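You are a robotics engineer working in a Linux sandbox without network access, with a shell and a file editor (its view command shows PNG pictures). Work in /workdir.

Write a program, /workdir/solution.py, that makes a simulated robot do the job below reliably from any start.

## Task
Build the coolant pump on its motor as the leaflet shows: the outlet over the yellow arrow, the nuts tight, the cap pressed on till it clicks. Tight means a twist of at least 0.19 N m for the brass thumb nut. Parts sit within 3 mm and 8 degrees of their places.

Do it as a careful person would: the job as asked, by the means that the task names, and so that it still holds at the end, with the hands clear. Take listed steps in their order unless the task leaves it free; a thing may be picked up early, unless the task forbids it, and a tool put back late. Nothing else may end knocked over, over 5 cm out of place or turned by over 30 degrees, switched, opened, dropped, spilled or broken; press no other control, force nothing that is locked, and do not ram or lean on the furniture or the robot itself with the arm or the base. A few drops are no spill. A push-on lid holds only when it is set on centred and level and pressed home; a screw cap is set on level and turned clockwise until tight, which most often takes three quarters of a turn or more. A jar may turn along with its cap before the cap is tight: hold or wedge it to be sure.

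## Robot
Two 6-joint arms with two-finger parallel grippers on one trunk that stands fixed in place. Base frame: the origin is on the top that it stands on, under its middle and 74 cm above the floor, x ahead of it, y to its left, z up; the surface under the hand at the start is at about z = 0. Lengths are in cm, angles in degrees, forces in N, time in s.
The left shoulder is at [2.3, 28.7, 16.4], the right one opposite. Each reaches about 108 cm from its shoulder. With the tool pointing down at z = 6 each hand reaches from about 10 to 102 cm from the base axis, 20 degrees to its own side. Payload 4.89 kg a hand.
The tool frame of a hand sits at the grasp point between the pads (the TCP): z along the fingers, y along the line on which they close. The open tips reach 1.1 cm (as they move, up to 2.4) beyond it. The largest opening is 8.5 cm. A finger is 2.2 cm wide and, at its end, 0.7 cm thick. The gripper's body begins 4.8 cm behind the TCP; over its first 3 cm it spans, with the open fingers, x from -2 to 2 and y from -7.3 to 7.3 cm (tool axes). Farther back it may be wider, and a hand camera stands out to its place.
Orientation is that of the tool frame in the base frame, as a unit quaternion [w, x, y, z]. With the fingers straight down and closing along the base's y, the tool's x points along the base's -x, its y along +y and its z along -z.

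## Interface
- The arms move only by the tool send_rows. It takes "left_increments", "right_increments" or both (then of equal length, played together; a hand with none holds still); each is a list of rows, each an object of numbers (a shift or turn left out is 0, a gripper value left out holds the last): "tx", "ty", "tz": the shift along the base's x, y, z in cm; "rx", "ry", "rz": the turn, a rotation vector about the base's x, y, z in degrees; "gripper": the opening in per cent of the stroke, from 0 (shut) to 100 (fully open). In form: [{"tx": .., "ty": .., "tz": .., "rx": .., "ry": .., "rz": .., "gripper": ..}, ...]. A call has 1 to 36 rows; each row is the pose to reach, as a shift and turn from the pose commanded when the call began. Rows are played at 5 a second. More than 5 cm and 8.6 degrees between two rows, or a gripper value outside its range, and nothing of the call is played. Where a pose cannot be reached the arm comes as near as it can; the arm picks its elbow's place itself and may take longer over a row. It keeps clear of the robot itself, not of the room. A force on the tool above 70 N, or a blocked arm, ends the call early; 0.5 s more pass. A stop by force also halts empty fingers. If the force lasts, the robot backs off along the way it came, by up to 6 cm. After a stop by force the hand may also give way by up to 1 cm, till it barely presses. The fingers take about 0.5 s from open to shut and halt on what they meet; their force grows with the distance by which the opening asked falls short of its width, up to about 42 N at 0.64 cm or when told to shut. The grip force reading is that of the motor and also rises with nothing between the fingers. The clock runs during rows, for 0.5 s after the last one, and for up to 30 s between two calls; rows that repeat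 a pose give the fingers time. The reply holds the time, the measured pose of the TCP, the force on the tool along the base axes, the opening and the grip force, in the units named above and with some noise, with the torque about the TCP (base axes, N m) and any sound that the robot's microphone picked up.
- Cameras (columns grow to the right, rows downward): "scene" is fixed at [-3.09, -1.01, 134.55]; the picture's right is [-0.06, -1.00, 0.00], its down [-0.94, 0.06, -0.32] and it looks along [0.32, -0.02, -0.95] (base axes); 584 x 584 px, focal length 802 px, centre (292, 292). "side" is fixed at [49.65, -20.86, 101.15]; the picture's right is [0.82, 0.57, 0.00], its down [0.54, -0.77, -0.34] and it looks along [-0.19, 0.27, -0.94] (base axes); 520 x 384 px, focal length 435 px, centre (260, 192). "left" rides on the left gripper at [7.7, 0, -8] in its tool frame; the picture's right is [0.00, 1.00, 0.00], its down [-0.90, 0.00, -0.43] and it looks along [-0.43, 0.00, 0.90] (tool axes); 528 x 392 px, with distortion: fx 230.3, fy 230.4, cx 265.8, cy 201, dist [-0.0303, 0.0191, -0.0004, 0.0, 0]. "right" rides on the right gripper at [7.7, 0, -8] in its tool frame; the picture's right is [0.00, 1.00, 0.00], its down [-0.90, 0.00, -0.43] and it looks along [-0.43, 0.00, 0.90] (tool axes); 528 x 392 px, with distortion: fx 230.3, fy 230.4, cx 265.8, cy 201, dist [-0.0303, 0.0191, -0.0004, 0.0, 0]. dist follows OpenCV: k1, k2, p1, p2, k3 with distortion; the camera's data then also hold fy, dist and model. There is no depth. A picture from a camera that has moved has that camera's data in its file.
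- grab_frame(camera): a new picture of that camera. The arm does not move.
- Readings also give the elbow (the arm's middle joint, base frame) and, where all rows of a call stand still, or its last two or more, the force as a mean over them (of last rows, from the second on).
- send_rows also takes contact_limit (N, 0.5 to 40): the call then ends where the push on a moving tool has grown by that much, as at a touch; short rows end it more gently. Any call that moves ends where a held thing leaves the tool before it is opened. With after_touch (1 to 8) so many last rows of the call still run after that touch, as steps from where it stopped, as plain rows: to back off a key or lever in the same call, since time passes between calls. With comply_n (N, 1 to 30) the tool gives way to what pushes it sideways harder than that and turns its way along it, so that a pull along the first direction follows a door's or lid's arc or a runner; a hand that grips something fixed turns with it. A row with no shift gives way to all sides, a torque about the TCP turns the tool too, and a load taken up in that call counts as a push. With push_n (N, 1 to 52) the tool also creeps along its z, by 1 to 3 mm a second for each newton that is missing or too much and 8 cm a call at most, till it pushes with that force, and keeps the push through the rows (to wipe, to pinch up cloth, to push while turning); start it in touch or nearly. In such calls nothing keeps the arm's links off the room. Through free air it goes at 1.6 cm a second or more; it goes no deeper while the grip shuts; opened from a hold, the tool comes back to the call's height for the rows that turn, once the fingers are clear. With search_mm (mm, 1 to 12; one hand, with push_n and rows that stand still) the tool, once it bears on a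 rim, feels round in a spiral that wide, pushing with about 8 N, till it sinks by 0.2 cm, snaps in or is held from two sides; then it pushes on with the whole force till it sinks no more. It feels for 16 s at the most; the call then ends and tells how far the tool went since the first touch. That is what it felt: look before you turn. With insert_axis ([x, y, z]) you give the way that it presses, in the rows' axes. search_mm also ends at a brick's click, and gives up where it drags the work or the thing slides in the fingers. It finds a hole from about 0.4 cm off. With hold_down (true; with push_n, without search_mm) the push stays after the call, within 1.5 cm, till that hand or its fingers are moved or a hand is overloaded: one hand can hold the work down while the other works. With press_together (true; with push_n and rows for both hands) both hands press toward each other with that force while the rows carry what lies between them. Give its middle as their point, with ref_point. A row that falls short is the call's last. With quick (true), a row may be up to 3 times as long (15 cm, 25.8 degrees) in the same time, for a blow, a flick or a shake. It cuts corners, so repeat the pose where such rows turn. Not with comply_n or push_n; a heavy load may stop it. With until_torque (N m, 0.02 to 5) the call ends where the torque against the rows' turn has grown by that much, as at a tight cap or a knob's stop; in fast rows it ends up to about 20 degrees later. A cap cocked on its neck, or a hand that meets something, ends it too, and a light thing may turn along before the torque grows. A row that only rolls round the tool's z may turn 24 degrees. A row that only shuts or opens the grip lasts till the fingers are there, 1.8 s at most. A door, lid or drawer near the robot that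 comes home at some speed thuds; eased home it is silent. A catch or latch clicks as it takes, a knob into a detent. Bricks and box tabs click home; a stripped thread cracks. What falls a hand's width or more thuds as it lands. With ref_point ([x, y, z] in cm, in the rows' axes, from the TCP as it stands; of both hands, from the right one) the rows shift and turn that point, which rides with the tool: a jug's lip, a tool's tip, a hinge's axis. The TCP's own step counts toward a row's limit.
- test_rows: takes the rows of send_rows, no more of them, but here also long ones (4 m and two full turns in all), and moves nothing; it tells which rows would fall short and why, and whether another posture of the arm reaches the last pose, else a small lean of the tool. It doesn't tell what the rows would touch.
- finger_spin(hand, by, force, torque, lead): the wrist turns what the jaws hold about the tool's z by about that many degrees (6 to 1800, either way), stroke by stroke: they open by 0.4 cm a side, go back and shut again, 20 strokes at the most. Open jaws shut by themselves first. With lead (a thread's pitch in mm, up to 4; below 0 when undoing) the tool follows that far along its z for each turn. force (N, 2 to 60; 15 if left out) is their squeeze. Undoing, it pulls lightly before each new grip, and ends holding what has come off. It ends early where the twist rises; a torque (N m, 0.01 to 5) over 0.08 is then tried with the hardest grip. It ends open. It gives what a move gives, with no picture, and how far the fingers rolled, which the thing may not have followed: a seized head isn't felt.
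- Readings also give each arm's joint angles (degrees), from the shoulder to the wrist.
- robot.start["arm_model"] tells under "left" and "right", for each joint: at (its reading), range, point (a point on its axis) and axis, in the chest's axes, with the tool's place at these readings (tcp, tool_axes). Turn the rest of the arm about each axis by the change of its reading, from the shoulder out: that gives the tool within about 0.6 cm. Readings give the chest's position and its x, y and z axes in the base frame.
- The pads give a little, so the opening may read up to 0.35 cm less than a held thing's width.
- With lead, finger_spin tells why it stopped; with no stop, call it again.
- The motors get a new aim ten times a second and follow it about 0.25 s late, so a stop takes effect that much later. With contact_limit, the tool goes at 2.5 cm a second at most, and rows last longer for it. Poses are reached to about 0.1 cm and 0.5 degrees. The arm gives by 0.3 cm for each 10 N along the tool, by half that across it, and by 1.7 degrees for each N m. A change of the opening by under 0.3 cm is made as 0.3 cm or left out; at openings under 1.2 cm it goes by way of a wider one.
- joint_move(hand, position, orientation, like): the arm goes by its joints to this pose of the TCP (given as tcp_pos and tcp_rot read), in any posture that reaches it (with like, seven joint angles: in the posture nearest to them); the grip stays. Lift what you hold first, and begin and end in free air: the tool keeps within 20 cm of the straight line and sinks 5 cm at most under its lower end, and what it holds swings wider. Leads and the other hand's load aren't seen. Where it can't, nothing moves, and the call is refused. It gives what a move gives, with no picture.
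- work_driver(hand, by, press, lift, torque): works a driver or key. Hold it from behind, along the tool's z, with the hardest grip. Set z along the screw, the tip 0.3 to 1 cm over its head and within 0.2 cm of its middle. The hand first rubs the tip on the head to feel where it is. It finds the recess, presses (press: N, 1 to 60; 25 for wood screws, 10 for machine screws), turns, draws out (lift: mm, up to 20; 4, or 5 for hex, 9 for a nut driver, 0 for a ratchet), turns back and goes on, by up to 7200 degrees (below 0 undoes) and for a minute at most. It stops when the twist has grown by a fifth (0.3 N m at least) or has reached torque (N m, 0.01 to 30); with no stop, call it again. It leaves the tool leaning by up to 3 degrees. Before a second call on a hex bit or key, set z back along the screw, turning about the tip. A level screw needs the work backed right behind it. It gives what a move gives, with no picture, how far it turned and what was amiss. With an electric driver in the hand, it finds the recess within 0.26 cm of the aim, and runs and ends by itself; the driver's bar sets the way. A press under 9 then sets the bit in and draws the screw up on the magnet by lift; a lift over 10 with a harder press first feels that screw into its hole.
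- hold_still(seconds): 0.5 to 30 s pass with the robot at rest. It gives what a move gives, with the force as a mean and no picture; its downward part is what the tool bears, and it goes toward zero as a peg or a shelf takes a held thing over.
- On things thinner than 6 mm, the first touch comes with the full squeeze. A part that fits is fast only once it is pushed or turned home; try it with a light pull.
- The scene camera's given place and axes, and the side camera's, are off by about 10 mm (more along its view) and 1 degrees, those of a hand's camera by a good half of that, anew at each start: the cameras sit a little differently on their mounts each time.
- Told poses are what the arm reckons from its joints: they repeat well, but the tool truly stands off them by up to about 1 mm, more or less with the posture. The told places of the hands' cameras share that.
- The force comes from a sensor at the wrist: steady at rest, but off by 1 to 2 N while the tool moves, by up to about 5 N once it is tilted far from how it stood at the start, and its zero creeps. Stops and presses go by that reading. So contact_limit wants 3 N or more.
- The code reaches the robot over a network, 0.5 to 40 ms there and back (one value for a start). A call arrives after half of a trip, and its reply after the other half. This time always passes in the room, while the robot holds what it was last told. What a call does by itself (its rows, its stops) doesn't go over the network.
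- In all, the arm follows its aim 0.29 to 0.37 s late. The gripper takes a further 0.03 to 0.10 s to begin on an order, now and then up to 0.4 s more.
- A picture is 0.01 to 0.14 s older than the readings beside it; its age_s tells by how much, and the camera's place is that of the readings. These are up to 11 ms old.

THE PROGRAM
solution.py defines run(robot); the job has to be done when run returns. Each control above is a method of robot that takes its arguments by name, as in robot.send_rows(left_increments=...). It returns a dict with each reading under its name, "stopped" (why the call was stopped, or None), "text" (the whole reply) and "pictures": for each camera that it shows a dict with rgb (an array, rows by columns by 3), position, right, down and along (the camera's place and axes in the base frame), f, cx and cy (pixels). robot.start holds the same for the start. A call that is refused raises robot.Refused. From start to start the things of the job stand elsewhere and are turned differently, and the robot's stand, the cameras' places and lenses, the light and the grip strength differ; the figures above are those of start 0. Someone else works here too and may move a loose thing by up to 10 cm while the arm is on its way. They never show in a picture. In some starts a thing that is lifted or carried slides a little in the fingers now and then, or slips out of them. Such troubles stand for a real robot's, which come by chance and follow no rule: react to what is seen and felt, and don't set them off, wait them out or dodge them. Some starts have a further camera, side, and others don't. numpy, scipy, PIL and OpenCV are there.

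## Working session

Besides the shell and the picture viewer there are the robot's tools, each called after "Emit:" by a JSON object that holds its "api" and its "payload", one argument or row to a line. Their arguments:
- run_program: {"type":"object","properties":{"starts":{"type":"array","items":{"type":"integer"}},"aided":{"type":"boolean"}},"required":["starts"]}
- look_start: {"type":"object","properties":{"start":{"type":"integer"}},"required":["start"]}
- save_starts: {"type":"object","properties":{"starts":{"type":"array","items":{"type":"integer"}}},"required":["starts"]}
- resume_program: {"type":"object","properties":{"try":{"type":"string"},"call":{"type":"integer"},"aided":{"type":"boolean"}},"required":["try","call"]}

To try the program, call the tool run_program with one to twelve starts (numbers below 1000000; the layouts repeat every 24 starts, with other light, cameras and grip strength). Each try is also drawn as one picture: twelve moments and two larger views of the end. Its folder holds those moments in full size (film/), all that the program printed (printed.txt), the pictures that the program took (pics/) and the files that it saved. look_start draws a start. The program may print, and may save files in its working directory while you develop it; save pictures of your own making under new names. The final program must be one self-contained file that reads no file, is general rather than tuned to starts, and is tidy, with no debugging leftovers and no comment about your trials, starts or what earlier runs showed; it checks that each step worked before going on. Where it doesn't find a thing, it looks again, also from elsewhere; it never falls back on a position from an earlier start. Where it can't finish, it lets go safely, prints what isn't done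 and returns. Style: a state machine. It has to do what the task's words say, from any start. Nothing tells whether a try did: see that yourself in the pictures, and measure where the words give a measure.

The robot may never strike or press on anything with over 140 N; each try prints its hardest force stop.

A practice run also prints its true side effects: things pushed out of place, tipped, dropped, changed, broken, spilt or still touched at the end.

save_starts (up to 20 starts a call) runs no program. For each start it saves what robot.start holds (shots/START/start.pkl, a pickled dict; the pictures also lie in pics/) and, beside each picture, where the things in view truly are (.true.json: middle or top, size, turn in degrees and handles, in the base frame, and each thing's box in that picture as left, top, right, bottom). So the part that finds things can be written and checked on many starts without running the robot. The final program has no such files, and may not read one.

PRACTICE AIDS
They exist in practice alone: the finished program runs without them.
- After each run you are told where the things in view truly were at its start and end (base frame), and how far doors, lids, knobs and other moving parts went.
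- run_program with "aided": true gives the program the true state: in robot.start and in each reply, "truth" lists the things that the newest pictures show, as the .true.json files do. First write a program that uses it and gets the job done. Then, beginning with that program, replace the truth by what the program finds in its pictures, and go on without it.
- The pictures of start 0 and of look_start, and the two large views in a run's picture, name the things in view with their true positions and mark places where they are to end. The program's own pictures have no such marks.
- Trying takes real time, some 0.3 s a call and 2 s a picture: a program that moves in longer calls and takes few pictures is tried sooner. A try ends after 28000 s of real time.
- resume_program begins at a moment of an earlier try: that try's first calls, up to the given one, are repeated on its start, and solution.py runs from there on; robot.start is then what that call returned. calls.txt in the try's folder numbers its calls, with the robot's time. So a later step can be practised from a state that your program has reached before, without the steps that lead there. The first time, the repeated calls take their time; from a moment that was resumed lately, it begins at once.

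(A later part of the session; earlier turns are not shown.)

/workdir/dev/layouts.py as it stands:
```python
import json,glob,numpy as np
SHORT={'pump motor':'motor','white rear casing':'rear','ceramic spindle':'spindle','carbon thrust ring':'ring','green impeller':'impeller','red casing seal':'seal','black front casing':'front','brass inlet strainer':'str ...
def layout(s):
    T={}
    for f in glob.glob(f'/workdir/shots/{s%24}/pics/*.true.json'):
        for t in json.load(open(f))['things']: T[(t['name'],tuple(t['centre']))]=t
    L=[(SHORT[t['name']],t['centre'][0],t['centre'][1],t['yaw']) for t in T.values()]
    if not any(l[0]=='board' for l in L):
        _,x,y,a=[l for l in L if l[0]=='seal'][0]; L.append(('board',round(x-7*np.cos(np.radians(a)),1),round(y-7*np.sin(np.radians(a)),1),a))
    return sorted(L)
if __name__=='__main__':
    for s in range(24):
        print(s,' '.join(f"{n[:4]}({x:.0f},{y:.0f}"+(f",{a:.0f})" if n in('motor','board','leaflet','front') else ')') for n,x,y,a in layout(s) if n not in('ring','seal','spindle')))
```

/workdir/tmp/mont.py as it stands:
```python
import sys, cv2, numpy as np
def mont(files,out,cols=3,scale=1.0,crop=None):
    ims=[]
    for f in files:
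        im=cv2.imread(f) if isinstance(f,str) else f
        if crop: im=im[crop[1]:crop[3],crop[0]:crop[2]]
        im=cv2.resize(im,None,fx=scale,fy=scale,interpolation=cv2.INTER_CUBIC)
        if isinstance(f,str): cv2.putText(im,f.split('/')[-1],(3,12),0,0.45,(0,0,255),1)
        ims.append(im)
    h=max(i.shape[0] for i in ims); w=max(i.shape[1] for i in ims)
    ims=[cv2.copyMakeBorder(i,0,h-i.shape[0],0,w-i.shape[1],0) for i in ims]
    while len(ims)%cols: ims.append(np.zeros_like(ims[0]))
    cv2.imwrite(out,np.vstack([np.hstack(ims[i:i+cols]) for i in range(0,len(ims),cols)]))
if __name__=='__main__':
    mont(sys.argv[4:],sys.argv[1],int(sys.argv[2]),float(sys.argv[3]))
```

```bash
cd /workdir; cat src/e_finding.py src/f_table.py
```

```text
# ---------------------------------------------------------------- finding and measuring

class Pattern:
    """The edges and colours of a shape that rests at some tilt, as they show from above."""

    def __init__(self, shape, tilt):
        self.thing = thing = resting(shape, tilt)
        eye = thing.local(1e4 * UP)
        self.round = shape.round and tilt % 180 == 0
        if tilt:
            points, ways = shape.outline(eye)
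        else:
            points, ways = shape.rims[~shape.hides(shape.rims[:, 0], eye)].transpose(1, 0, 2)
        points, ways = thing.point(points), (ways @ thing.rot.T)[:, :2] @ [1, 1j]
        spots, colours = shape.swatches(eye)
        spots = thing.point(spots)
        if tilt:
            points[:, 2], spots[:, 2] = (np.round(p[:, 2] / 0.4) * 0.4 for p in (points, spots))
        self.edges = [(point, way / abs(way)) for point, way in zip(points, ways) if abs(way) > 0.5]
        self.spots = {colour: spots[colours == colour] for colour in set(colours)}
        self.radius = norm(thing.hull()[:, :2], axis=1).max()
        self.halo = [polar(self.radius + 1.1, angle, spots[0, 2])
                     for angle in range(0, 360, 18) if shape.lone]


class Plan:
    """Views laid over each other as seen from above, to search them for shapes."""

    def __init__(self, views, low, high, step, screens=()):
        self.views, self.step, self.maps = views, step, {}
        self.grid = np.stack(np.meshgrid(*(np.arange(a, b, step) for a, b in zip(low, high)),
                                         [0.], indexing='ij'), -1)[:, :, 0]
        self.free = []
        for view in views:
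            mask = view.robot_mask.astype(np.uint8)
            for points in screens:
                view.paint(mask, points)
            self.free.append(np.float32(mask == 0))

    def fuse(self, z, make):
        """Mean over the views of what make(view, warp) gives at a height."""
        total, count = 0, 0
        for view, free in zip(self.views, self.free):
            pixels = np.float32(view.project(self.grid + z * UP))

            def warp(image):
                return cv2.remap(image, pixels, None, cv2.INTER_LINEAR, None, cv2.BORDER_REPLICATE)
            weight = warp(free) * view.inside(pixels)
            total, count = total + weight * make(view, warp), count + weight
        return total / np.maximum(count, min(1.6, len(self.views)))

    def layer(self, z, colour=None):
        """A colour's share, or the edges' direction as a doubled complex angle."""
        def direction(view, warp):
            dx, dy = np.gradient(cv2.GaussianBlur(warp(view.logs), (0, 0), 0.6), axis=(0, 1))
            parts = np.dstack([(dx * dx - dy * dy).mean(-1), (2 * dx * dy).mean(-1),
                               (dx * dx + dy * dy).mean(-1)])
            parts = cv2.GaussianBlur(parts, (0, 0), 0.7)
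            return (parts[..., 0] + 1j * parts[..., 1]) / (parts[..., 2] + 0.022 ** 2)

        key = round(z, 1), colour
        if key not in self.maps:
            layer = self.fuse(key[0], (lambda v, warp: warp(v.share(colour))) if colour else direction)
            self.maps[key] = np.pad(layer, int(14 / self.step))
        return self.maps[key]

    def scores(self, pattern, z, yaw, window):
        """For each cell of a window: how well edges and colours fit a pattern lying there."""
        rot, pad = turn('z', yaw), int(14 / self.step)

        def under(point, colour=None):
            i, j = np.rint((rot @ point)[:2] / self.step).astype(int) + pad
            return self.layer(z + point[2], colour)[i:, j:][window]

        def mean(points, colour):
            return sum(under(point, colour) for point in points) / max(len(points), 1)

        edges = sum((under(point) * -complex(way * complex(*rot[:2, 0])) ** -2).real
                    for point, way in pattern.edges) / len(pattern.edges)
        colours = np.mean([mean(points, colour) - mean(pattern.halo, colour)
                           for colour, points in pattern.spots.items()], 0)
        return np.sqrt(np.maximum(edges, 0) * np.maximum(colours, 0))

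    def search(self, shape, z=0., count=1, taken=(), tilt=0, turns=(0, 360)):
        """The best places of a shape, apart from each other and from things already taken."""
        pattern = Pattern(shape, tilt)
        whole = tuple(slice(0, n) for n in self.grid.shape[:2])
        yaws = [0] if pattern.round else np.arange(*turns, 10)
        score = reduce(np.maximum, (self.scores(pattern, z, yaw, whole) for yaw in yaws))
        _, inner, outer, *_ = shape.tubes[0]
        for thing in taken:
            if thing.shape.radius > inner:
                apart = Solid(thing.hull()).distance(self.grid + (thing.pos[2] + 0.6) * UP)
                score[apart < 0.9 * outer] = 0
        found = []
        for _ in range(count):
            i, j = np.unravel_index(score.argmax(), score.shape)
            window = slice(max(i - 3, 0), i + 4), slice(max(j - 3, 0), j + 4)
            cells = self.grid[window]
            window = tuple(slice(s.start, s.start + n) for s, n in zip(window, cells.shape))
            yaws = [0] if pattern.round else np.arange(*turns, 3)
            near = np.array([self.scores(pattern, z, yaw, window) for yaw in yaws])
            k, a, b = np.unravel_index(near.argmax(), near.shape)
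            if score[i, j] > 0:
                found.append((near.max(), pattern.thing.carried(cells[a, b] + z * UP,
                                                                turn('z', yaws[k]))))
            score[norm(self.grid - self.grid[i, j], axis=-1) < 1.7 * pattern.radius] = 0
        return found


def trace(thing, view, window, screens):
    """Looks across a thing's outline for edges.

    Gives the points, how each one's move shows across its edge, how many pixels away the edge
    lies, and the edge's strength from 0 to 1.
    """
    points, ways = thing.shape.outline(thing.local(view.eye))
    points, ways = thing.point(points), ways @ thing.rot.T
    seen = view.sees(points, screens)
    points, ways = points[seen], ways[seen]
    pixels = view.project(points)
    slopes = (view.project(points[:, None] + 0.01 * np.eye(3)) - pixels[:, None]) / 0.01
    along = np.einsum('ni,nij->nj', ways, slopes)
    along /= norm(along, axis=1, keepdims=True) + 1e-9
    across = along[:, ::-1] * [-1, 1]
    steps = np.arange(-window - 0.75, window + 0.76, 0.25)
    probes = (pixels[:, None, None] + across[:, None, None] * steps[:, None, None]
              + along[:, None, None] * np.array([[-1], [0], [1]]))
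    profile = np.stack([ndimage.map_coordinates(view.smooth[..., c], probes.T[::-1], order=1,
                                                mode='nearest').T.mean(-1) for c in range(3)], -1)
    rise = norm(profile[:, 4:] - profile[:, :-4], axis=-1)
    before, peak, after, steps = rise[:, :-2], rise[:, 1:-1], rise[:, 2:], steps[3:-3]
    merit = ((peak >= before) & (peak > after)) * peak * np.exp(-(steps / window) ** 2)
    best = np.arange(len(points)), merit.argmax(1)
    offset = steps[best[1]] + 0.125 * np.clip(
        (before - after)[best] / np.minimum((before - 2 * peak + after)[best], -1e-6), -1, 1)
    strength = np.interp(peak[best], (4, thing.shape.contrast), (0, 1)) * (merit[best] > 0)
    return points, np.einsum('nij,nj->ni', slopes, across), offset, strength


SLIDING, TUMBLING = np.array([[1, 1, 0, 0, 0, 10], [0.5, 0.5, 0.4, 10, 10, 10]])
NARROW, WIDE = (3, 2, 1.5, 1.25), (4, 2.5, 1.5, 1.25)       # pixels searched, round by round


def fit(things, views, freedom=SLIDING, windows=NARROW, screens=(), mount_freedom=None):
    """Moves things until their outlines lie on the edges in the views.

    freedom tells how far each may be off along and about the base's axes; with mount_freedom the
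    cameras are corrected too. Returns, per thing, the share of its outline that was confirmed.
    """
    mounts = list(dict.fromkeys(view.mount for view in views)) if mount_freedom is not None else []
    spread = np.concatenate([freedom] * len(things) + [mount_freedom] * len(mounts))
    moved = np.zeros(len(spread))
    for window in windows:
        blocks, offsets, strengths, owners = [], [], [], []
        for (k, thing), view in itertools.product(enumerate(things), views):
            points, slopes, offset, strength = trace(
                thing, view, window, [other for other in screens if other is not thing])
            block = np.zeros((len(points), len(things) + len(mounts), 6))
            block[:, k] = np.c_[slopes, np.radians(np.cross(points - thing.pos, slopes))]
            if mounts:
                block[:, len(things) + mounts.index(view.mount)] = -np.c_[
                    slopes @ view.rot, np.radians(np.cross(points - view.eye, slopes)) @ view.axes]
            blocks.append(block.reshape(len(points), len(spread)) * spread)
            offsets.append(offset)
            strengths.append(strength)
            owners.append(np.full(len(points), k))
        rows, offsets, strengths, owners = map(np.concatenate, (blocks, offsets, strengths, owners))
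        step, miss = np.zeros(len(spread)), offsets
        for scale in (window, window / 2, 0.5, 0.4):
            weighted = rows.T * strengths / (1 + (miss / scale) ** 2)
            step = np.linalg.solve(weighted @ rows + np.eye(len(spread)), weighted @ offsets - moved)
            miss = offsets - rows @ step
        moved += step
        changes = (step * spread).reshape(-1, 6)
        for thing, change in zip(things, changes):
            thing.pos, thing.rot = thing.pos + change[:3], spin(change[3:]) @ thing.rot
        for mount, change in zip(mounts, changes[len(things):]):
            mount.error = mount.error + change
    confirmed = strengths * (np.abs(miss) < 0.6)
    return [confirmed[owners == k].sum() / max((owners == k).sum(), 25) for k in range(len(things))]


def evidence(thing, views, screens):
    """Counts the points of an outline that lie on edges, less a part of those that do not."""
    traces = (trace(thing, view, 1.25, screens) for view in views)
    return sum((strength * (np.abs(offset) < 0.6) - 0.25).sum() for *_, offset, strength in traces)


def colour_match(thing, view, screens=()):
    """How well the picture has the thing's colours where they would be, from 0 to 1."""
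    points, colours = thing.shape.swatches(thing.local(view.eye))
    points = thing.point(points)
    seen = view.sees(points, screens)
    pixels = view.project(points).round().astype(int)
    shares = [view.share(colour)[tuple(pixels[seen & (colours == colour)].T[::-1])]
              for colour in set(colours)]
    return sum(map(np.sum, shares)) / max(seen.sum(), 2)


def confirm(thing, view, screens=(), **options):
    """Fits a thing to a view. Returns the share of its outline found, or 0 if it is not there."""
    share, = fit([thing], [view], screens=screens, **options)
    return share * (share > 0.6 or share > 0.25 and colour_match(thing, view, screens) > 0.3)


# ---------------------------------------------------------------- what stands on the table

LOOSE, HELD, PLACED, FITTED, SNUG, FAST = range(6)


@dataclass(eq=False)
class Part:
    """A part of the pump. The heights are those of its foot."""
    name: str
    shape: Shape
    width: float            # of the place where the fingers take it
    tip: float              # how far over its foot the finger tips are then
    entry: float            # where it meets the pump on its way down
    release: float          # where it is let go
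    seat: np.ndarray        # where it comes to rest, in the motor's frame
    home: tuple = None      # its place on the parts board, if it has one
    thing: Thing = None     # where it is, while it is loose
    stage: int = LOOSE      # FITTED: seen in its place; SNUG: run down; FAST: tight or clicked home
    doubtful: bool = False  # it may have been knocked over or dropped since it was last seen
    rounds: int = 0         # how often it has been tightened
    tried: list = field(default_factory=list)       # hand and tool pose of each grip so far
    misses: list = field(default_factory=list)      # places where it seemed to be, but was not


def pump_parts():
    """The parts in the order of the leaflet."""
    nuts = [Part(f'thumb nut {k + 1}', NUT, 2.43, 0.6, 17.8, 16.75, at_height(stud, 16.7))
            for k, stud in enumerate(STUDS)]
    return [Part('rear casing', REAR, 5.7, 3.05, 12.5, 9.55, 9.55 * UP),
            Part('spindle', SPINDLE, 0.8, 4.4, 13.7, 9.9, 9.9 * UP, (-4, 0, 0.6)),
            Part('lower thrust ring', RING, 1.82, 0.02, 15.5, 14.3, 10.65 * UP, (0.5, 2.1, 1.4)),
            Part('impeller', IMPELLER, 4.17, 1.6, 15.5, 12.15, 11.2 * UP),
            Part('upper thrust ring', RING, 1.82, 0.02, 15.5, 14.3, 14.2 * UP, (0.5, -2.1, 1.4)),
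            Part('seal', SEAL, 0.55, -0.1, 14.2, 14.2, 13.1 * UP, (7, 0, 1.4)),
            Part('front casing', FRONT, 2.15, 2.8, 17.8, 13.5, 13.5 * UP),
            *nuts,
            Part('strainer', STRAINER, 2.1, 1.4, 18.1, 16.85, 16.8 * UP),
            Part('cap', CAP, 2.72, 0.9, 18.9, 17.55, 17.4 * UP)]


class Table:
    """What is known of the things on the table; it keeps the cell's obstacles up to date."""
    AREA, WIDER_AREA = ((-14, -62), (74, 62)), ((-30, -78), (88, 78))
    MOUNT_FREEDOM = np.array([0.3, 0.3, 0.5, 0.3, 0.3, 0.3])

    def __init__(self, cell):
        self.cell = cell
        self.parts = pump_parts()
        self.nuts = [part for part in self.parts if part.shape is NUT]
        self.pump = self.board = self.sheet = None
        self.first_views = []
        cell.solids['leaflet'] = [Solid(corners((35, 95), (-40, 50), (0, 27)))]

    def things(self, but=None):
        every = [self.pump, self.board] + [part.thing for part in self.parts]
        return [thing for thing in every if thing and thing is not but]

    def wanted(self):
        return [part for part in self.parts if part.stage == LOOSE and not part.thing]

    def missing(self):
        return ['motor'] * (not self.pump) + [part.name for part in self.wanted()]

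    def pump_shape(self):
        return assembly([(MOTOR, 0 * UP)] + [(part.shape, part.seat) for part in self.parts
                                             if part.stage >= FITTED])

    def floor(self, thing, margin=0.):
        """Height of what a loose thing lies on: the table or the board."""
        return BOARD_TOP * any(solid.distance(at_height(thing.middle, 0.2)[None])[0] < margin
                               for solid in self.cell.solids['board'])

    def update(self):
        """Renews the obstacles."""
        solids = self.cell.solids
        for part in self.parts:
            solids[part.name] = [Solid(part.thing.hull())] if part.thing else []
        for name, hulls in (('board', [corners((-11, 11), (-4, 4), (0, BOARD_TOP))]),
                            ('holders', HOLDERS)):
            solids[name] = [Solid(self.board.point(hull)) for hull in hulls if self.board]
        if self.pump:
            hull = self.pump.hull()
            solids['pump'] = [Solid(points) for points in (
                hull[hull[:, 2] < 9], hull[hull[:, 2] > 8], self.pump.point(TERMINAL_BOX))]
            for nut in self.nuts:
                solids['stud of ' + nut.name] = [Solid(drum(
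                    self.pump.point(nut.seat), 1.2 if nut.stage >= PLACED else 0.3, 12.5, 17.9))]

    def find(self, plan, shape, z=0., count=1):
        """Things of a shape that are not known yet, the clearest first."""
        found = plan.search(shape, z, count, self.things())
        return [thing for score, thing in found if score > (0.6 if shape is REAR else 0.33)]

    def find_fallen(self, plan, part):
        """The likeliest place of a part, however it lies.

        A place counts for less if it looked the same at the start, or has been tried in vain.
        """
        def merit(score, thing):
            thing.pos = thing.pos + self.floor(thing) * UP
            now, = fit([thing], plan.views, TUMBLING, WIDE, self.things())
            before, = fit([replace(thing)], self.first_views, TUMBLING / 10, (1.5,), self.things())
            misses = sum(norm((thing.middle - place)[:2]) < 3 for place in part.misses)
            self.dbg.append((score * (now - 0.6 * before) * 0.3 ** misses, f'{thing.middle[0]:.0f},{thing.middle[1]:.0f}/{thing.tilt:.0f}:{score:.2f}*({now:.2f}-{before:.2f})'.replace('0.', '.')))  # DEV
            return score * (now - 0.6 * before) * 0.3 ** misses

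        self.dbg = []  # DEV
        found = [(merit(score, thing), thing) for tilt in part.shape.rests
                 for score, thing in plan.search(part.shape, 0., 4, self.things(but=self.board), tilt)
                 if self.sheet.distance(thing.middle[None])[0] > -0.5]
        d = sorted(self.dbg)[::-1]; xy = lambda s: np.array(eval(s.split('/')[0])); d = d[:1] + [x for x in d if norm(xy(x[1]) - xy(d[0][1])) > 2.5][:1]  # DEV
        self.dbg = ' '.join(f'{m:.2f} {s}' for m, s in d)  # DEV
        best, thing = max(found, key=lambda hit: hit[0], default=(0, None))
        return thing if best > 0.1 else None

    def read(self, views, low, high, mount_freedom=None):
        """Searches part of the table for whatever is missing."""
        def plan(*screens):
            return Plan(views, low, high, 0.25, [*screens] + ([self.pump.hull()] if self.pump else []))

        known = self.things()
        if not self.pump:
            self.pump = next(iter(self.find(plan(self.sheet.points), self.pump_shape())), None)
        layout, wanted = plan(self.sheet.points), self.wanted()
        if not self.board:
            self.board = next(iter(self.find(layout, BOARD)), None)
            wanted = [part for part in wanted if not part.home]
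        brass = [part for part in wanted if part.shape in (NUT, STRAINER) and not part.doubtful]
        for part in sorted(wanted, key=lambda part: -part.shape.radius):
            if part not in brass and not part.doubtful:
                part.thing = next(iter(self.find(layout, part.shape)), None)
        found = [thing for thing in self.things() if thing not in known]
        if found:
            fit(found, views, screens=self.things(), mount_freedom=mount_freedom)
        if brass:
            self.sort_brass(brass, plan(self.sheet.points), views)
        layout = plan()
        for part in wanted:
            if part.doubtful:
                part.thing = self.find_fallen(layout, part)
            if part.thing:
                part.home = None
        self.place_board_parts()

    def sort_brass(self, parts, plan, views):
        """Nuts and strainer look alike from afar; their outlines tell them apart."""
        options = []
        for shape in (NUT, STRAINER):
            for thing in self.find(plan, shape, count=len(parts) + 2):
                options.append((fit([thing], views, screens=self.things())[0], thing))
        places = []
        for share, thing in sorted(options, key=lambda option: -option[0]):
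            if share > 0.35 and all(norm(thing.pos - place) > 2.2 for place in places):
                places.append(thing.pos)
                part = next((p for p in parts if p.shape is thing.shape and not p.thing), None)
                if part:
                    part.thing = thing

    def survey(self, views):
        """Calibrates the cameras on views of the whole table, and finds the things in them."""
        if self.sheet:
            return self.read(views, *self.WIDER_AREA)
        self.sheet, wall = find_leaflet(calibrate(views))
        self.cell.solids['leaflet'], self.first_views = [self.sheet, wall], views
        self.read(views, *self.AREA, self.MOUNT_FREEDOM)

    def review(self, views, centre):
        """Forgets the things round a place that the views do not show, and searches for them."""
        def stays(thing):
            return thing and (norm((thing.pos - centre)[:2]) > 14 or any(
                self.measure(thing, view) for view in views))

        self.pump, self.board = (thing if stays(thing) else None for thing in (self.pump, self.board))
        for part in self.parts:
            if part.home and not self.board or not stays(part.thing):
                part.thing = None
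        self.read(views, centre[:2] - 28, centre[:2] + 28)

    def identify(self, part, views):
        """Finds out from close views how a part lies. Returns whether it is there at all."""
        guess, screens = part.thing, self.things(but=part.thing)
        taken = [thing for thing in screens if thing is not self.board]
        plan = Plan(views, guess.middle[:2] - 6, guess.middle[:2] + 6, 0.15)
        floors = (0, BOARD_TOP, RAIL_TOP) if self.floor(guess, 2) else (0,)
        trials = [thing.turned(yaw) for floor, tilt in itertools.product(floors, part.shape.rests)
                  for _, thing in plan.search(part.shape, floor, 1, taken, tilt)
                  for yaw in range(0, 360 if tilt % 180 else 1, 45)]

        def fitted(trial, freedom, weight):
            thing = replace(trial)
            share, = fit([thing], views, freedom, WIDE, screens)
            credible = (share > 0.3 and thing.hull()[:, 2].min() > self.floor(thing, -1) - 0.3
                        and np.mean([colour_match(thing, view, screens) for view in views]) > 0.3)
            return credible, weight * evidence(thing, views, screens), thing

        options = sorted((fitted(trial, SLIDING, 1) for trial in trials), key=lambda o: -o[1])
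        at_rest = [thing for *_, thing in options]
        options += [fitted(thing, TUMBLING, 0.7) for thing in at_rest[:4] + [guess]]
        self.dbg = ' '.join(f'{t.tilt:.0f}/{heading(t.rot[:,2]):.0f}/{t.hull()[:, 2].min():.1f}:{e:.0f}' for c, e, t in sorted(options, key=lambda o: -o[1])[:3] if c)  # DEV
        credible, _, best = max(options, key=lambda option: option[:2])
        if credible:
            part.thing = next(filter(best.lies_like, at_rest), best)
            part.home, part.doubtful = None, False
            self.update()
        return credible

    def dismiss(self, part):
        """Gives up a place where a part seemed to be."""
        part.misses.append(part.thing.middle)
        part.thing, part.home, part.doubtful = None, None, True
        self.update()

    def place_board_parts(self):
        for part in self.parts:
            if part.home and self.board:
                part.thing = Thing(part.shape, self.board.point(np.array(part.home)), self.board.rot)
        self.update()

    def measure(self, thing, view, span=0., screens=()):
        """Finds a thing where it was taken to be, or within a span of that, in a close view."""
        screens, best = self.things(but=thing) + list(screens), replace(thing)
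        share = confirm(best, view, screens, windows=WIDE)
        if share < 0.48 and span and thing.tilt < 20:
            span += thing.shape.radius
            plan = Plan([view], thing.pos[:2] - span, thing.pos[:2] + span, 0.15)
            turns = thing.yaw - 40, thing.yaw + 41
            for _, found in plan.search(thing.shape, thing.pos[2], turns=turns):
                found_share = confirm(found, view, screens, windows=WIDE)
                if found_share > 1.3 * share:
                    share, best = found_share, found
        if not share:
            return False
        thing.pos, thing.rot = best.pos, best.rot
        self.update()
        return True
```

```bash
cd /workdir; ls runs/038_start126/pics | grep png | tr '\n' ' '; cat runs/038_start126/pics/008_left.json; cat dev/offline.py
```

```text
000_left.png 000_right.png 000_scene.png 000_side.png 008_left.png 012_left.png 017_left.png 022_left.png 026_left.png 032_right.png 037_right.png 041_right.png 046_right.png 050_right.png 054_right.png 059_right.png 063_right.png 068_right.png 076_left.png 080_left.png 085_left.png 089_left.png 094_left.png 1001_left.png 1006_left.png 1014_left.png 1019_left.png 101_right.png 1022_left.png 1026_left.png 1029_left.png 1032_left.png 1039_left.png 1048_left.png 1059_left.png 106_right.png 1072_right.png 1081_left.png 1092_left.png 110_right.png 1116_left.png 1124_right.png 1143_right.png 115_right.png 1162_right.png 1169_left.png 1189_left.png 1192_left.png 1195_left.png 1198_left.png 119_right.png 1201_left.png 1212_left.png 1215_left.png 1218_left.png 1224_left.png 1227_left.png 1230_left.png 1237_left.png 1240_left.png 124_right.png 128_right.png 132_right.png 137_right.png 144_left.png 149_left.png 153_left.png 157_left.png 162_left.png 169_right.png 173_right.png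 177_right.png 181_right.png 186_right.png 191_right.png 195_right.png 199_right.png 203_right.png 212_left.png 216_left.png 220_left.png 224_left.png 229_left.png 235_right.png 239_right.png 244_right.png 248_right.png 252_right.png 259_left.png 263_left.png 267_left.png 272_left.png 275_left.png 278_left.png 281_left.png 286_left.png 289_left.png 297_left.png 301_left.png 304_left.png 307_left.png 310_left.png 313_left.png 321_left.png 324_left.png 327_left.png 330_left.png 333_left.png 337_left.png 346_left.png 349_left.png 352_left.png 356_left.png 360_left.png 364_left.png 367_left.png 373_left.png 377_left.png 380_left.png 470_left.png 474_left.png 478_left.png 483_left.png 484_left.png 487_left.png 490_left.png 581_left.png 585_left.png 590_left.png 594_left.png 595_left.png 598_left.png 601_left.png 702_left.png 706_left.png 710_left.png 714_left.png 717_left.png 720_left.png 724_left.png 728_left.png 731_left.png 740_left.png 746_right.png 750_right.png 754_right.png 758_right.png 763_right.png 767_right.png 770_right.png 775_right.png 779_right.png 782_right.png 791_right.png 795_right.png 798_right.png 801_right.png 805_right.png 808_right.png 817_right.png 822_left.png 825_left.png 831_left.png 834_left.png 837_left.png 844_left.png 848_left.png 851_left.png 854_left.png 857_left.png 860_left.png 869_left.png 872_left.png 875_left.png 878_left.png 881_left.png 884_left.png 893_left.png 897_left.png 900_left.png 903_left.png 906_left.png 909_left.png 916_left.png 919_left.png 926_left.png 929_left.png 933_left.png 936_left.png 939_left.png 947_left.png 954_left.png 958_left.png 961_left.png 964_left.png 967_left.png 972_left.png 976_left.png 980_left.png 984_left.png 988_left.png {"position": [22.23, 8.94, 47.92], "right": [-0.0008, 1.0, 0.0013], "down": [0.901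, 0.0001, 0.4338], "along": [0.4338, 0.0016, -0.901], "f": 230.3, "cx": 265.8, "cy": 201.0, "fy": 230.4, "dist": [-0.0303, 0.0191, -0.0004, 0.0, 0], "model": "radial", "age_s": 0.028}import os,sys,pickle,glob,time; sys.path[:0]=['/workdir/dev','/workdir/tmp']
from pump import *
from layouts import layout
from mont import mont
np.set_printoptions(suppress=True,precision=3,linewidth=170)
class Fake:
    Refused=RuntimeError
    def __init__(s,start): s.start=start
    def grab_frame(s,camera): return dict(pictures={camera:s.pic})
def load(path):
    D=pickle.load(open(path,'rb')); r=Fake(D['start']); cell=Cell(r); V=[]
    for d in D['shots']:
        cell.reply=d['reply']; r.pic=d['picture']
        V.append(next(h for h in cell.hands if h.name==d['hand']).look())
    return cell,V
def surveys(pat='0*'):
    for f in sorted(glob.glob(f'/workdir/runs/{pat}/survey.pkl')): yield int(f.split('start')[1].split('/')[0]),f
def bgr(v): return np.ascontiguousarray(v.rgb[:,:,::-1])
def truth(s,n):
    o=[]
    for m,x,y,a in layout(s):
        if m==n:
            p=np.array([x,y,0.])
            if n=='motor': p=p-turn('z',a)@[-.65,.55,0]; a+=30
            if n=='front': p=p-turn('z',a)@[.54,1.11,0]; a+=30
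            o.append((p,a))
    return o
def overlay(v,things,screens=(),S=4,box=None):
    im=cv2.resize(bgr(v),None,fx=S,fy=S,interpolation=cv2.INTER_CUBIC); allp=[]
    for th in things:
        p,sl,off,st=trace(th,v,1.5,[o for o in screens if o is not th])
        px=v.project(p); allp.append(px)
        for q,o,s_ in zip(px,off,st):
            cv2.circle(im,tuple(np.int32((q+0.5)*S-0.5+0.5)),1,(0,255,0) if s_>.5 and abs(o)<.6 else (0,0,255),-1)
    if box is None:
        P=np.vstack(allp)
        if not len(P): return im[:10,:10]
        box=np.r_[np.maximum(P.min(0)-12,0),P.max(0)+12]
    x0,y0,x1,y1=np.int32(np.array(box)*S)
    return im[y0:y1,x0:x1]
def view(run,n):
    d=pickle.load(open(f'/workdir/runs/{run}/views/{n:04d}.pkl','rb')); v=View.__new__(View); m=Mount.__new__(Mount); vars(m).update(d['mount']); vars(v).update(d); v.mount=m
    v.smooth=cv2.GaussianBlur(v.rgb.astype(np.float32),(0,0),0.55); v.logs=np.log(v.smooth+4); v.fingers=finger_solids(v.width); return v
def vnums(run): return sorted(int(f[-8:-4]) for f in glob.glob(f'/workdir/runs/{run}/views/*.pkl'))
TN=dict(MOTOR='pump motor',REAR='white rear casing',SPINDLE='ceramic spindle',RING='carbon thrust ring',IMPELLER='green impeller',SEAL='red casing seal',FRONT='black front casing',STRAINER='brass inlet strainer',NUT='brass thumb nut',CAP='orange inlet cap',BOARD='pump parts board')
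def true_things(v,key):
    T=v.truth['things'] if isinstance(v.truth,dict) else v.truth; o=[]
    for t in T:
        if t['name']==TN[key]:
            p=np.array(t['centre'],float); y=t['yaw']; p[2]=t['foot_top_z'][0]
            if key=='MOTOR': p-=turn('z',y)@[-.65,.55,0]; y+=30
            if key=='FRONT': p-=turn('z',y)@[.54,1.11,0]; y+=30
            o.append(Thing(globals()[key],p,turn('z',y)))
    return o
def show(ims,cols=3,out='/workdir/tmp/o.png',w=None):
    if w: ims=[cv2.resize(i,None,fx=w/max(i.shape[:2]),fy=w/max(i.shape[:2]),interpolation=cv2.INTER_AREA if max(i.shape[:2])>w else cv2.INTER_CUBIC) for i in ims]
    mont(ims,out,cols)
def job_at(pat):
    import devrun
    fn=sorted(glob.glob(f'/workdir/runs/{pat}*.pkl'))[0]; u=devrun.Un(open(fn,'rb')); u.robot=None
    job=Job.__new__(Job); vars(job).update(u.load())
    for p in job.table.parts: vars(p).setdefault('tried',[]); vars(p).setdefault('misses',[])
    run=pat.split('/')[0]; c=sorted(int(os.path.basename(f)[:4]) for f in glob.glob(f'/workdir/runs/{run}/ck/*.pkl'))[1]
    job.table.first_views=[view(run,m) for m in vnums(run) if m<=c]
    for v in job.table.first_views: v.mount=min(job.cell.hands,key=lambda h:norm(h.mount.axes-v.mount.axes)+norm(h.mount.place-v.mount.place)).mount
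    return job
```

```bash
cd /workdir; python3 - <<'E'
import sys; sys.path[:0]=['tmp']
from mont import mont
import cv2
d='runs/038_start126/pics/'
ims=[cv2.imread(d+f'{n}_left.png') for n in '008 012 017 364 367 373 377 380 470'.split()]
mont(ims,'tmp/o.png',3)
E
cat src/c_pictures.py
```

```text
# ---------------------------------------------------------------- pictures

COLOURS = {'light': ((-0.07, 0.07), (-0.09, 0.09), (-0.5, 1)),
           'dark': ((-0.12, 0.12), (-0.15, 0.15), (-9, -0.4)),
           'yellow': ((-0.08, 0.25), (0.33, 9), (-0.9, 1)),
           'brass': ((-0.02, 0.19), (0.08, 0.75), (-1.3, 1)),
           'orange': ((0.24, 9), (0.15, 9), (-2, 1)),
           'red': ((0.2, 9), (-0.3, 0.36), (-2.5, 0.2)),
           'green': ((-9, -0.17), (0.03, 9), (-2.5, 0.2)),
           'blue': ((-0.35, -0.04), (-0.45, -0.07), (-1.5, -0.1))}


def picture_axes(picture):
    axes = np.array([picture['right'], picture['down'], picture['along']], float).T
    return Rotation.from_matrix(axes).as_matrix()


class Mount:
    """Where a camera sits on its hand: as told, plus an error that is found from pictures."""

    def __init__(self, picture, tcp, rot):
        self.place = (np.array(picture['position']) - tcp) @ rot
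        self.axes = rot.T @ picture_axes(picture)
        self.error = np.zeros(6)
        self.tint = np.zeros(3)


def finger_solids(width):
    """What the fingers hide, in the tool frame."""
    tip, half = finger_reach(width), width / 2
    solids = []
    for side in (-1, 1):
        pad = corners((-1.2, 1.2), (half - 0.05, half + 1.1), (tip - 4, tip + 0.08))
        joint = corners((-1.5, 1.5), (half - 0.2, half + 2.4), (tip - 4.2,))
        link = corners((-2, 2), (half - 0.7, half + 4.4), (tip - 4.6, tip - 6.5))
        root = corners((-2, 2), (0.5, 7.4), (-8,))
        solids += [Solid(points * [1, side, 1])
                   for points in (pad, np.vstack([pad[2::4] - 0.3 * UP, joint]),
                                  np.vstack([link, root]))]
    return solids


class View:
    """A picture of a hand camera, with the pose of the hand that took it."""

    def __init__(self, picture, mount, tcp, width, arms):
        self.rgb = np.ascontiguousarray(picture['rgb'])
        self.smooth = cv2.GaussianBlur(self.rgb.astype(np.float32), (0, 0), 0.55)
        self.logs = np.log(self.smooth + 4)
        self.mount, self.tcp, self.width, self.arms = mount, tcp, width, arms
        self.rot = picture_axes(picture) @ mount.axes.T
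        self.focal = np.array([picture['f'], picture.get('fy', picture['f'])])
        self.centre = np.array([picture['cx'], picture['cy']]) - 0.5
        self.dist = np.array(picture.get('dist', np.zeros(5)), float)
        self.size = np.array(self.rgb.shape[1::-1])
        self.fingers = finger_solids(width)

    @property
    def eye(self):
        return self.tcp + self.rot @ (self.mount.place + self.mount.error[:3])

    @property
    def axes(self):
        return self.rot @ self.mount.axes @ spin(self.mount.error[3:])

    def project(self, points):
        local = (points - self.eye) @ self.axes
        flat = np.clip(local[..., :2] / np.maximum(local[..., 2:], 1e-3), -3, 3)
        k1, k2, p1, p2, k3 = self.dist
        r2 = (flat ** 2).sum(-1, keepdims=True)
        gain = 1 + r2 * (k1 + r2 * (k2 + r2 * k3)) + 2 * (flat @ [p2, p1])[..., None]
        return (flat * gain + r2 * [p2, p1]) * self.focal + self.centre

    def bearings(self, pixels):
        """Unit rays of pixels in the camera's own frame."""
        flat = ((np.asarray(pixels, float) - self.centre) / self.focal).reshape(-1, 1, 2)
        flat = cv2.undistortPoints(flat, np.eye(3), self.dist).reshape(-1, 2)
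        rays = np.c_[flat, np.ones(len(flat))]
        return rays / norm(rays, axis=1, keepdims=True)

    def on_plane(self, pixels, z):
        rays = self.bearings(pixels) @ self.axes.T
        return self.eye + rays * (z - self.eye[2]) / np.minimum(rays[:, 2:], -0.05)

    def inside(self, pixels):
        return np.all((pixels > 3) & (pixels < self.size - 4), -1)

    def sees(self, points, screens):
        """Which points are in the picture and hidden neither by the robot nor by a screen."""
        eye = self.eye
        seen = self.inside(self.project(points))
        for screen in [*screens, *POST]:
            seen &= ~screen.hides(points, eye)
        for finger in self.fingers:
            seen &= ~finger.hides((points - self.tcp) @ self.rot, (eye - self.tcp) @ self.rot)
        rays, (centres, radii) = (points - eye)[:, None], self.arms
        share = np.clip((rays * (centres - eye)).sum(-1) / (rays ** 2).sum(-1), 0, 1)
        return seen & (norm(eye + share[..., None] * rays - centres, axis=-1) > radii).all(1)

    def table_logs(self):
        """Colour of the table: of the brighter half of what the robot leaves free."""
        logs = self.logs[~self.robot_mask][::7]
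        low, high = np.percentile(logs[:, 1], [55, 92])
        return np.median(logs[(logs[:, 1] >= low) & (logs[:, 1] <= high)], 0)

    @cached_property
    def tones(self):
        """Per pixel: redness, yellowness and brightness, as logarithms against the table's."""
        logs = self.logs - np.float32(self.mount.tint + self.table_logs()[1])
        return logs @ np.float32([[1, 0, 0], [-1, 1, 1], [0, -1, 0]])

    def share(self, colour):
        """Per pixel, from 0 to 1: how well it fits one of the COLOURS."""
        low, high = np.float32(COLOURS[colour]).T
        depth = np.minimum(self.tones - low, high - self.tones) / np.float32([0.07, 0.09, 0.2])
        return np.clip(depth + 0.5, 0, 1).prod(-1)

    @cached_property
    def robot_mask(self):
        """The pixels that show the fingers, the arms or the post."""
        mask = np.zeros(self.rgb.shape[:2], np.uint8)
        outlines = [self.tcp + solid.points @ self.rot.T for solid in self.fingers]
        shell = Solid.BEVELS / norm(Solid.BEVELS, axis=1, keepdims=True)
        outlines += [centre + 1.1 * radius * shell for centre, radius in zip(*self.arms)]
        for points in outlines + [solid.points for solid in POST]:
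            self.paint(mask, points)
        return cv2.dilate(mask, np.ones((5, 5), np.uint8)) > 0

    def paint(self, mask, points):
        """Marks the pixels that the convex hull of some points covers."""
        depth = (points - self.eye) @ self.axes[:, 2] - 2
        front, back = depth > 0, depth <= 0
        if front.any():
            share = (depth[front, None] / (depth[front, None] - depth[back]))[..., None]
            cuts = points[front, None] + share * (points[back] - points[front, None])
            local = (np.vstack([points[front], cuts.reshape(-1, 3)]) - self.eye) @ self.axes
            pixels = local[:, :2] / local[:, 2:] * self.focal + self.centre
            cv2.fillConvexPoly(mask, cv2.convexHull(pixels.round().astype(np.int32)), 1)


def match_features(views):
    """Pairs of rays (view, ray, view, ray) to the same bit of texture."""
    sift = cv2.SIFT_create(900, contrastThreshold=0.012, enable_precise_upscale=True)
    found = []
    for view in views:
        grey = cv2.cvtColor(view.rgb, cv2.COLOR_RGB2GRAY)
        keys, traits = sift.detectAndCompute(grey, (~view.robot_mask).astype(np.uint8))
        found.append((view.bearings([key.pt for key in keys]), traits) if len(keys) > 5 else None)
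    pairs = []
    for a, b in itertools.combinations([i for i, item in enumerate(found) if item], 2):
        for best, second in cv2.BFMatcher().knnMatch(found[a][1], found[b][1], 2):
            if best.distance < 0.8 * second.distance:
                pairs.append((a, *found[a][0][best.queryIdx], b, *found[b][0][best.trainIdx]))
    return np.reshape(pairs, (-1, 2, 4))


def triangulate(views, pairs):
    """Where pairs of rays meet, by how many pixels they miss, and pixels per cm of height."""
    index = pairs[..., 0].astype(int)
    eyes = np.array([view.eye for view in views])[index]
    rays = np.einsum('nkij,nkj->nki', np.array([view.axes for view in views])[index], pairs[..., 1:])
    normal = np.cross(rays[:, 0], rays[:, 1])
    sine = norm(normal, axis=1) + 1e-9
    base = eyes[:, 1] - eyes[:, 0]
    ranges = (np.cross(base[:, None], rays[:, ::-1]) * normal[:, None]).sum(-1) / sine[:, None] ** 2
    scale = views[0].focal[0] / np.clip(norm(ranges, axis=1), 20, 150) * (ranges.min(1) > 10)
    miss = (base * normal).sum(1) / sine * scale + 99 * (scale == 0)
    return (eyes + ranges[..., None] * rays).mean(1), miss, sine * scale


def calibrate(views):
    """Corrects the cameras' mounts so that the views agree. Returns the points seen twice."""
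    pairs = match_features(views)
    mounts = list(dict.fromkeys(view.mount for view in views))

    def residuals(errors, chosen):
        for mount, error in zip(mounts, errors.reshape(-1, 6)):
            mount.error = error
        return np.r_[triangulate(views, chosen)[1], errors * np.tile([1, 1, 8, 1, 1, 1], len(mounts))]

    for gate in (12., 4., 1.5, 1.):
        points, miss, sharpness = triangulate(views, pairs)
        good = pairs[(np.abs(miss) < gate) & (sharpness > 0.4) & (points[:, 2] > -8)]
        errors = np.concatenate([mount.error for mount in mounts])
        residuals(least_squares(residuals, errors, args=(good,), loss='soft_l1',
                                f_scale=gate / 4).x, good)
    for mount in mounts:
        table = np.array([view.table_logs() for view in views if view.mount is mount])
        mount.tint = np.median(table - table[:, 1:2], 0)
    points, miss, sharpness = triangulate(views, pairs)
    return points[(np.abs(miss) < 0.8) & (sharpness > 0.8)]


def find_leaflet(points):
    """Solids for the leaflet, which leans back by 30 degrees, and for the wall behind it."""
    points = points[(points[:, 2] > 2) & (points[:, 2] < 27) & (norm(points, axis=1) < 120)]

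    def on_sheet(yaw):
        feet = points @ polar(1, yaw, -np.tan(np.radians(30)))
        close = np.abs(feet[:, None] - feet) < 0.6
        best = close[close.sum(1).argmax()]
        return best.sum(), yaw, np.median(feet[best]), best

    count, yaw, foot, chosen = max(map(on_sheet, range(-90, 91)), key=lambda item: item[0])
    if count < 30:
        raise Setback('the leaflet was not found')
    left, right = np.percentile(points[chosen] @ polar(1, yaw + 90), [1, 99])
    ends = min(right - 40.5, left - 2.5), max(left + 40.5, right + 2.5)
    frame, back = turn('z', yaw).T, foot + 19.5
    sheet = np.vstack([corners((foot - 0.7, back), ends, (0,)),
                       corners((foot + 14.6, foot + 16.2), ends, (27,))])
    wall = corners((back + 1, back + 40), (-120, 120), (0, 150))
    return Solid(sheet @ frame), Solid(wall @ frame)
```

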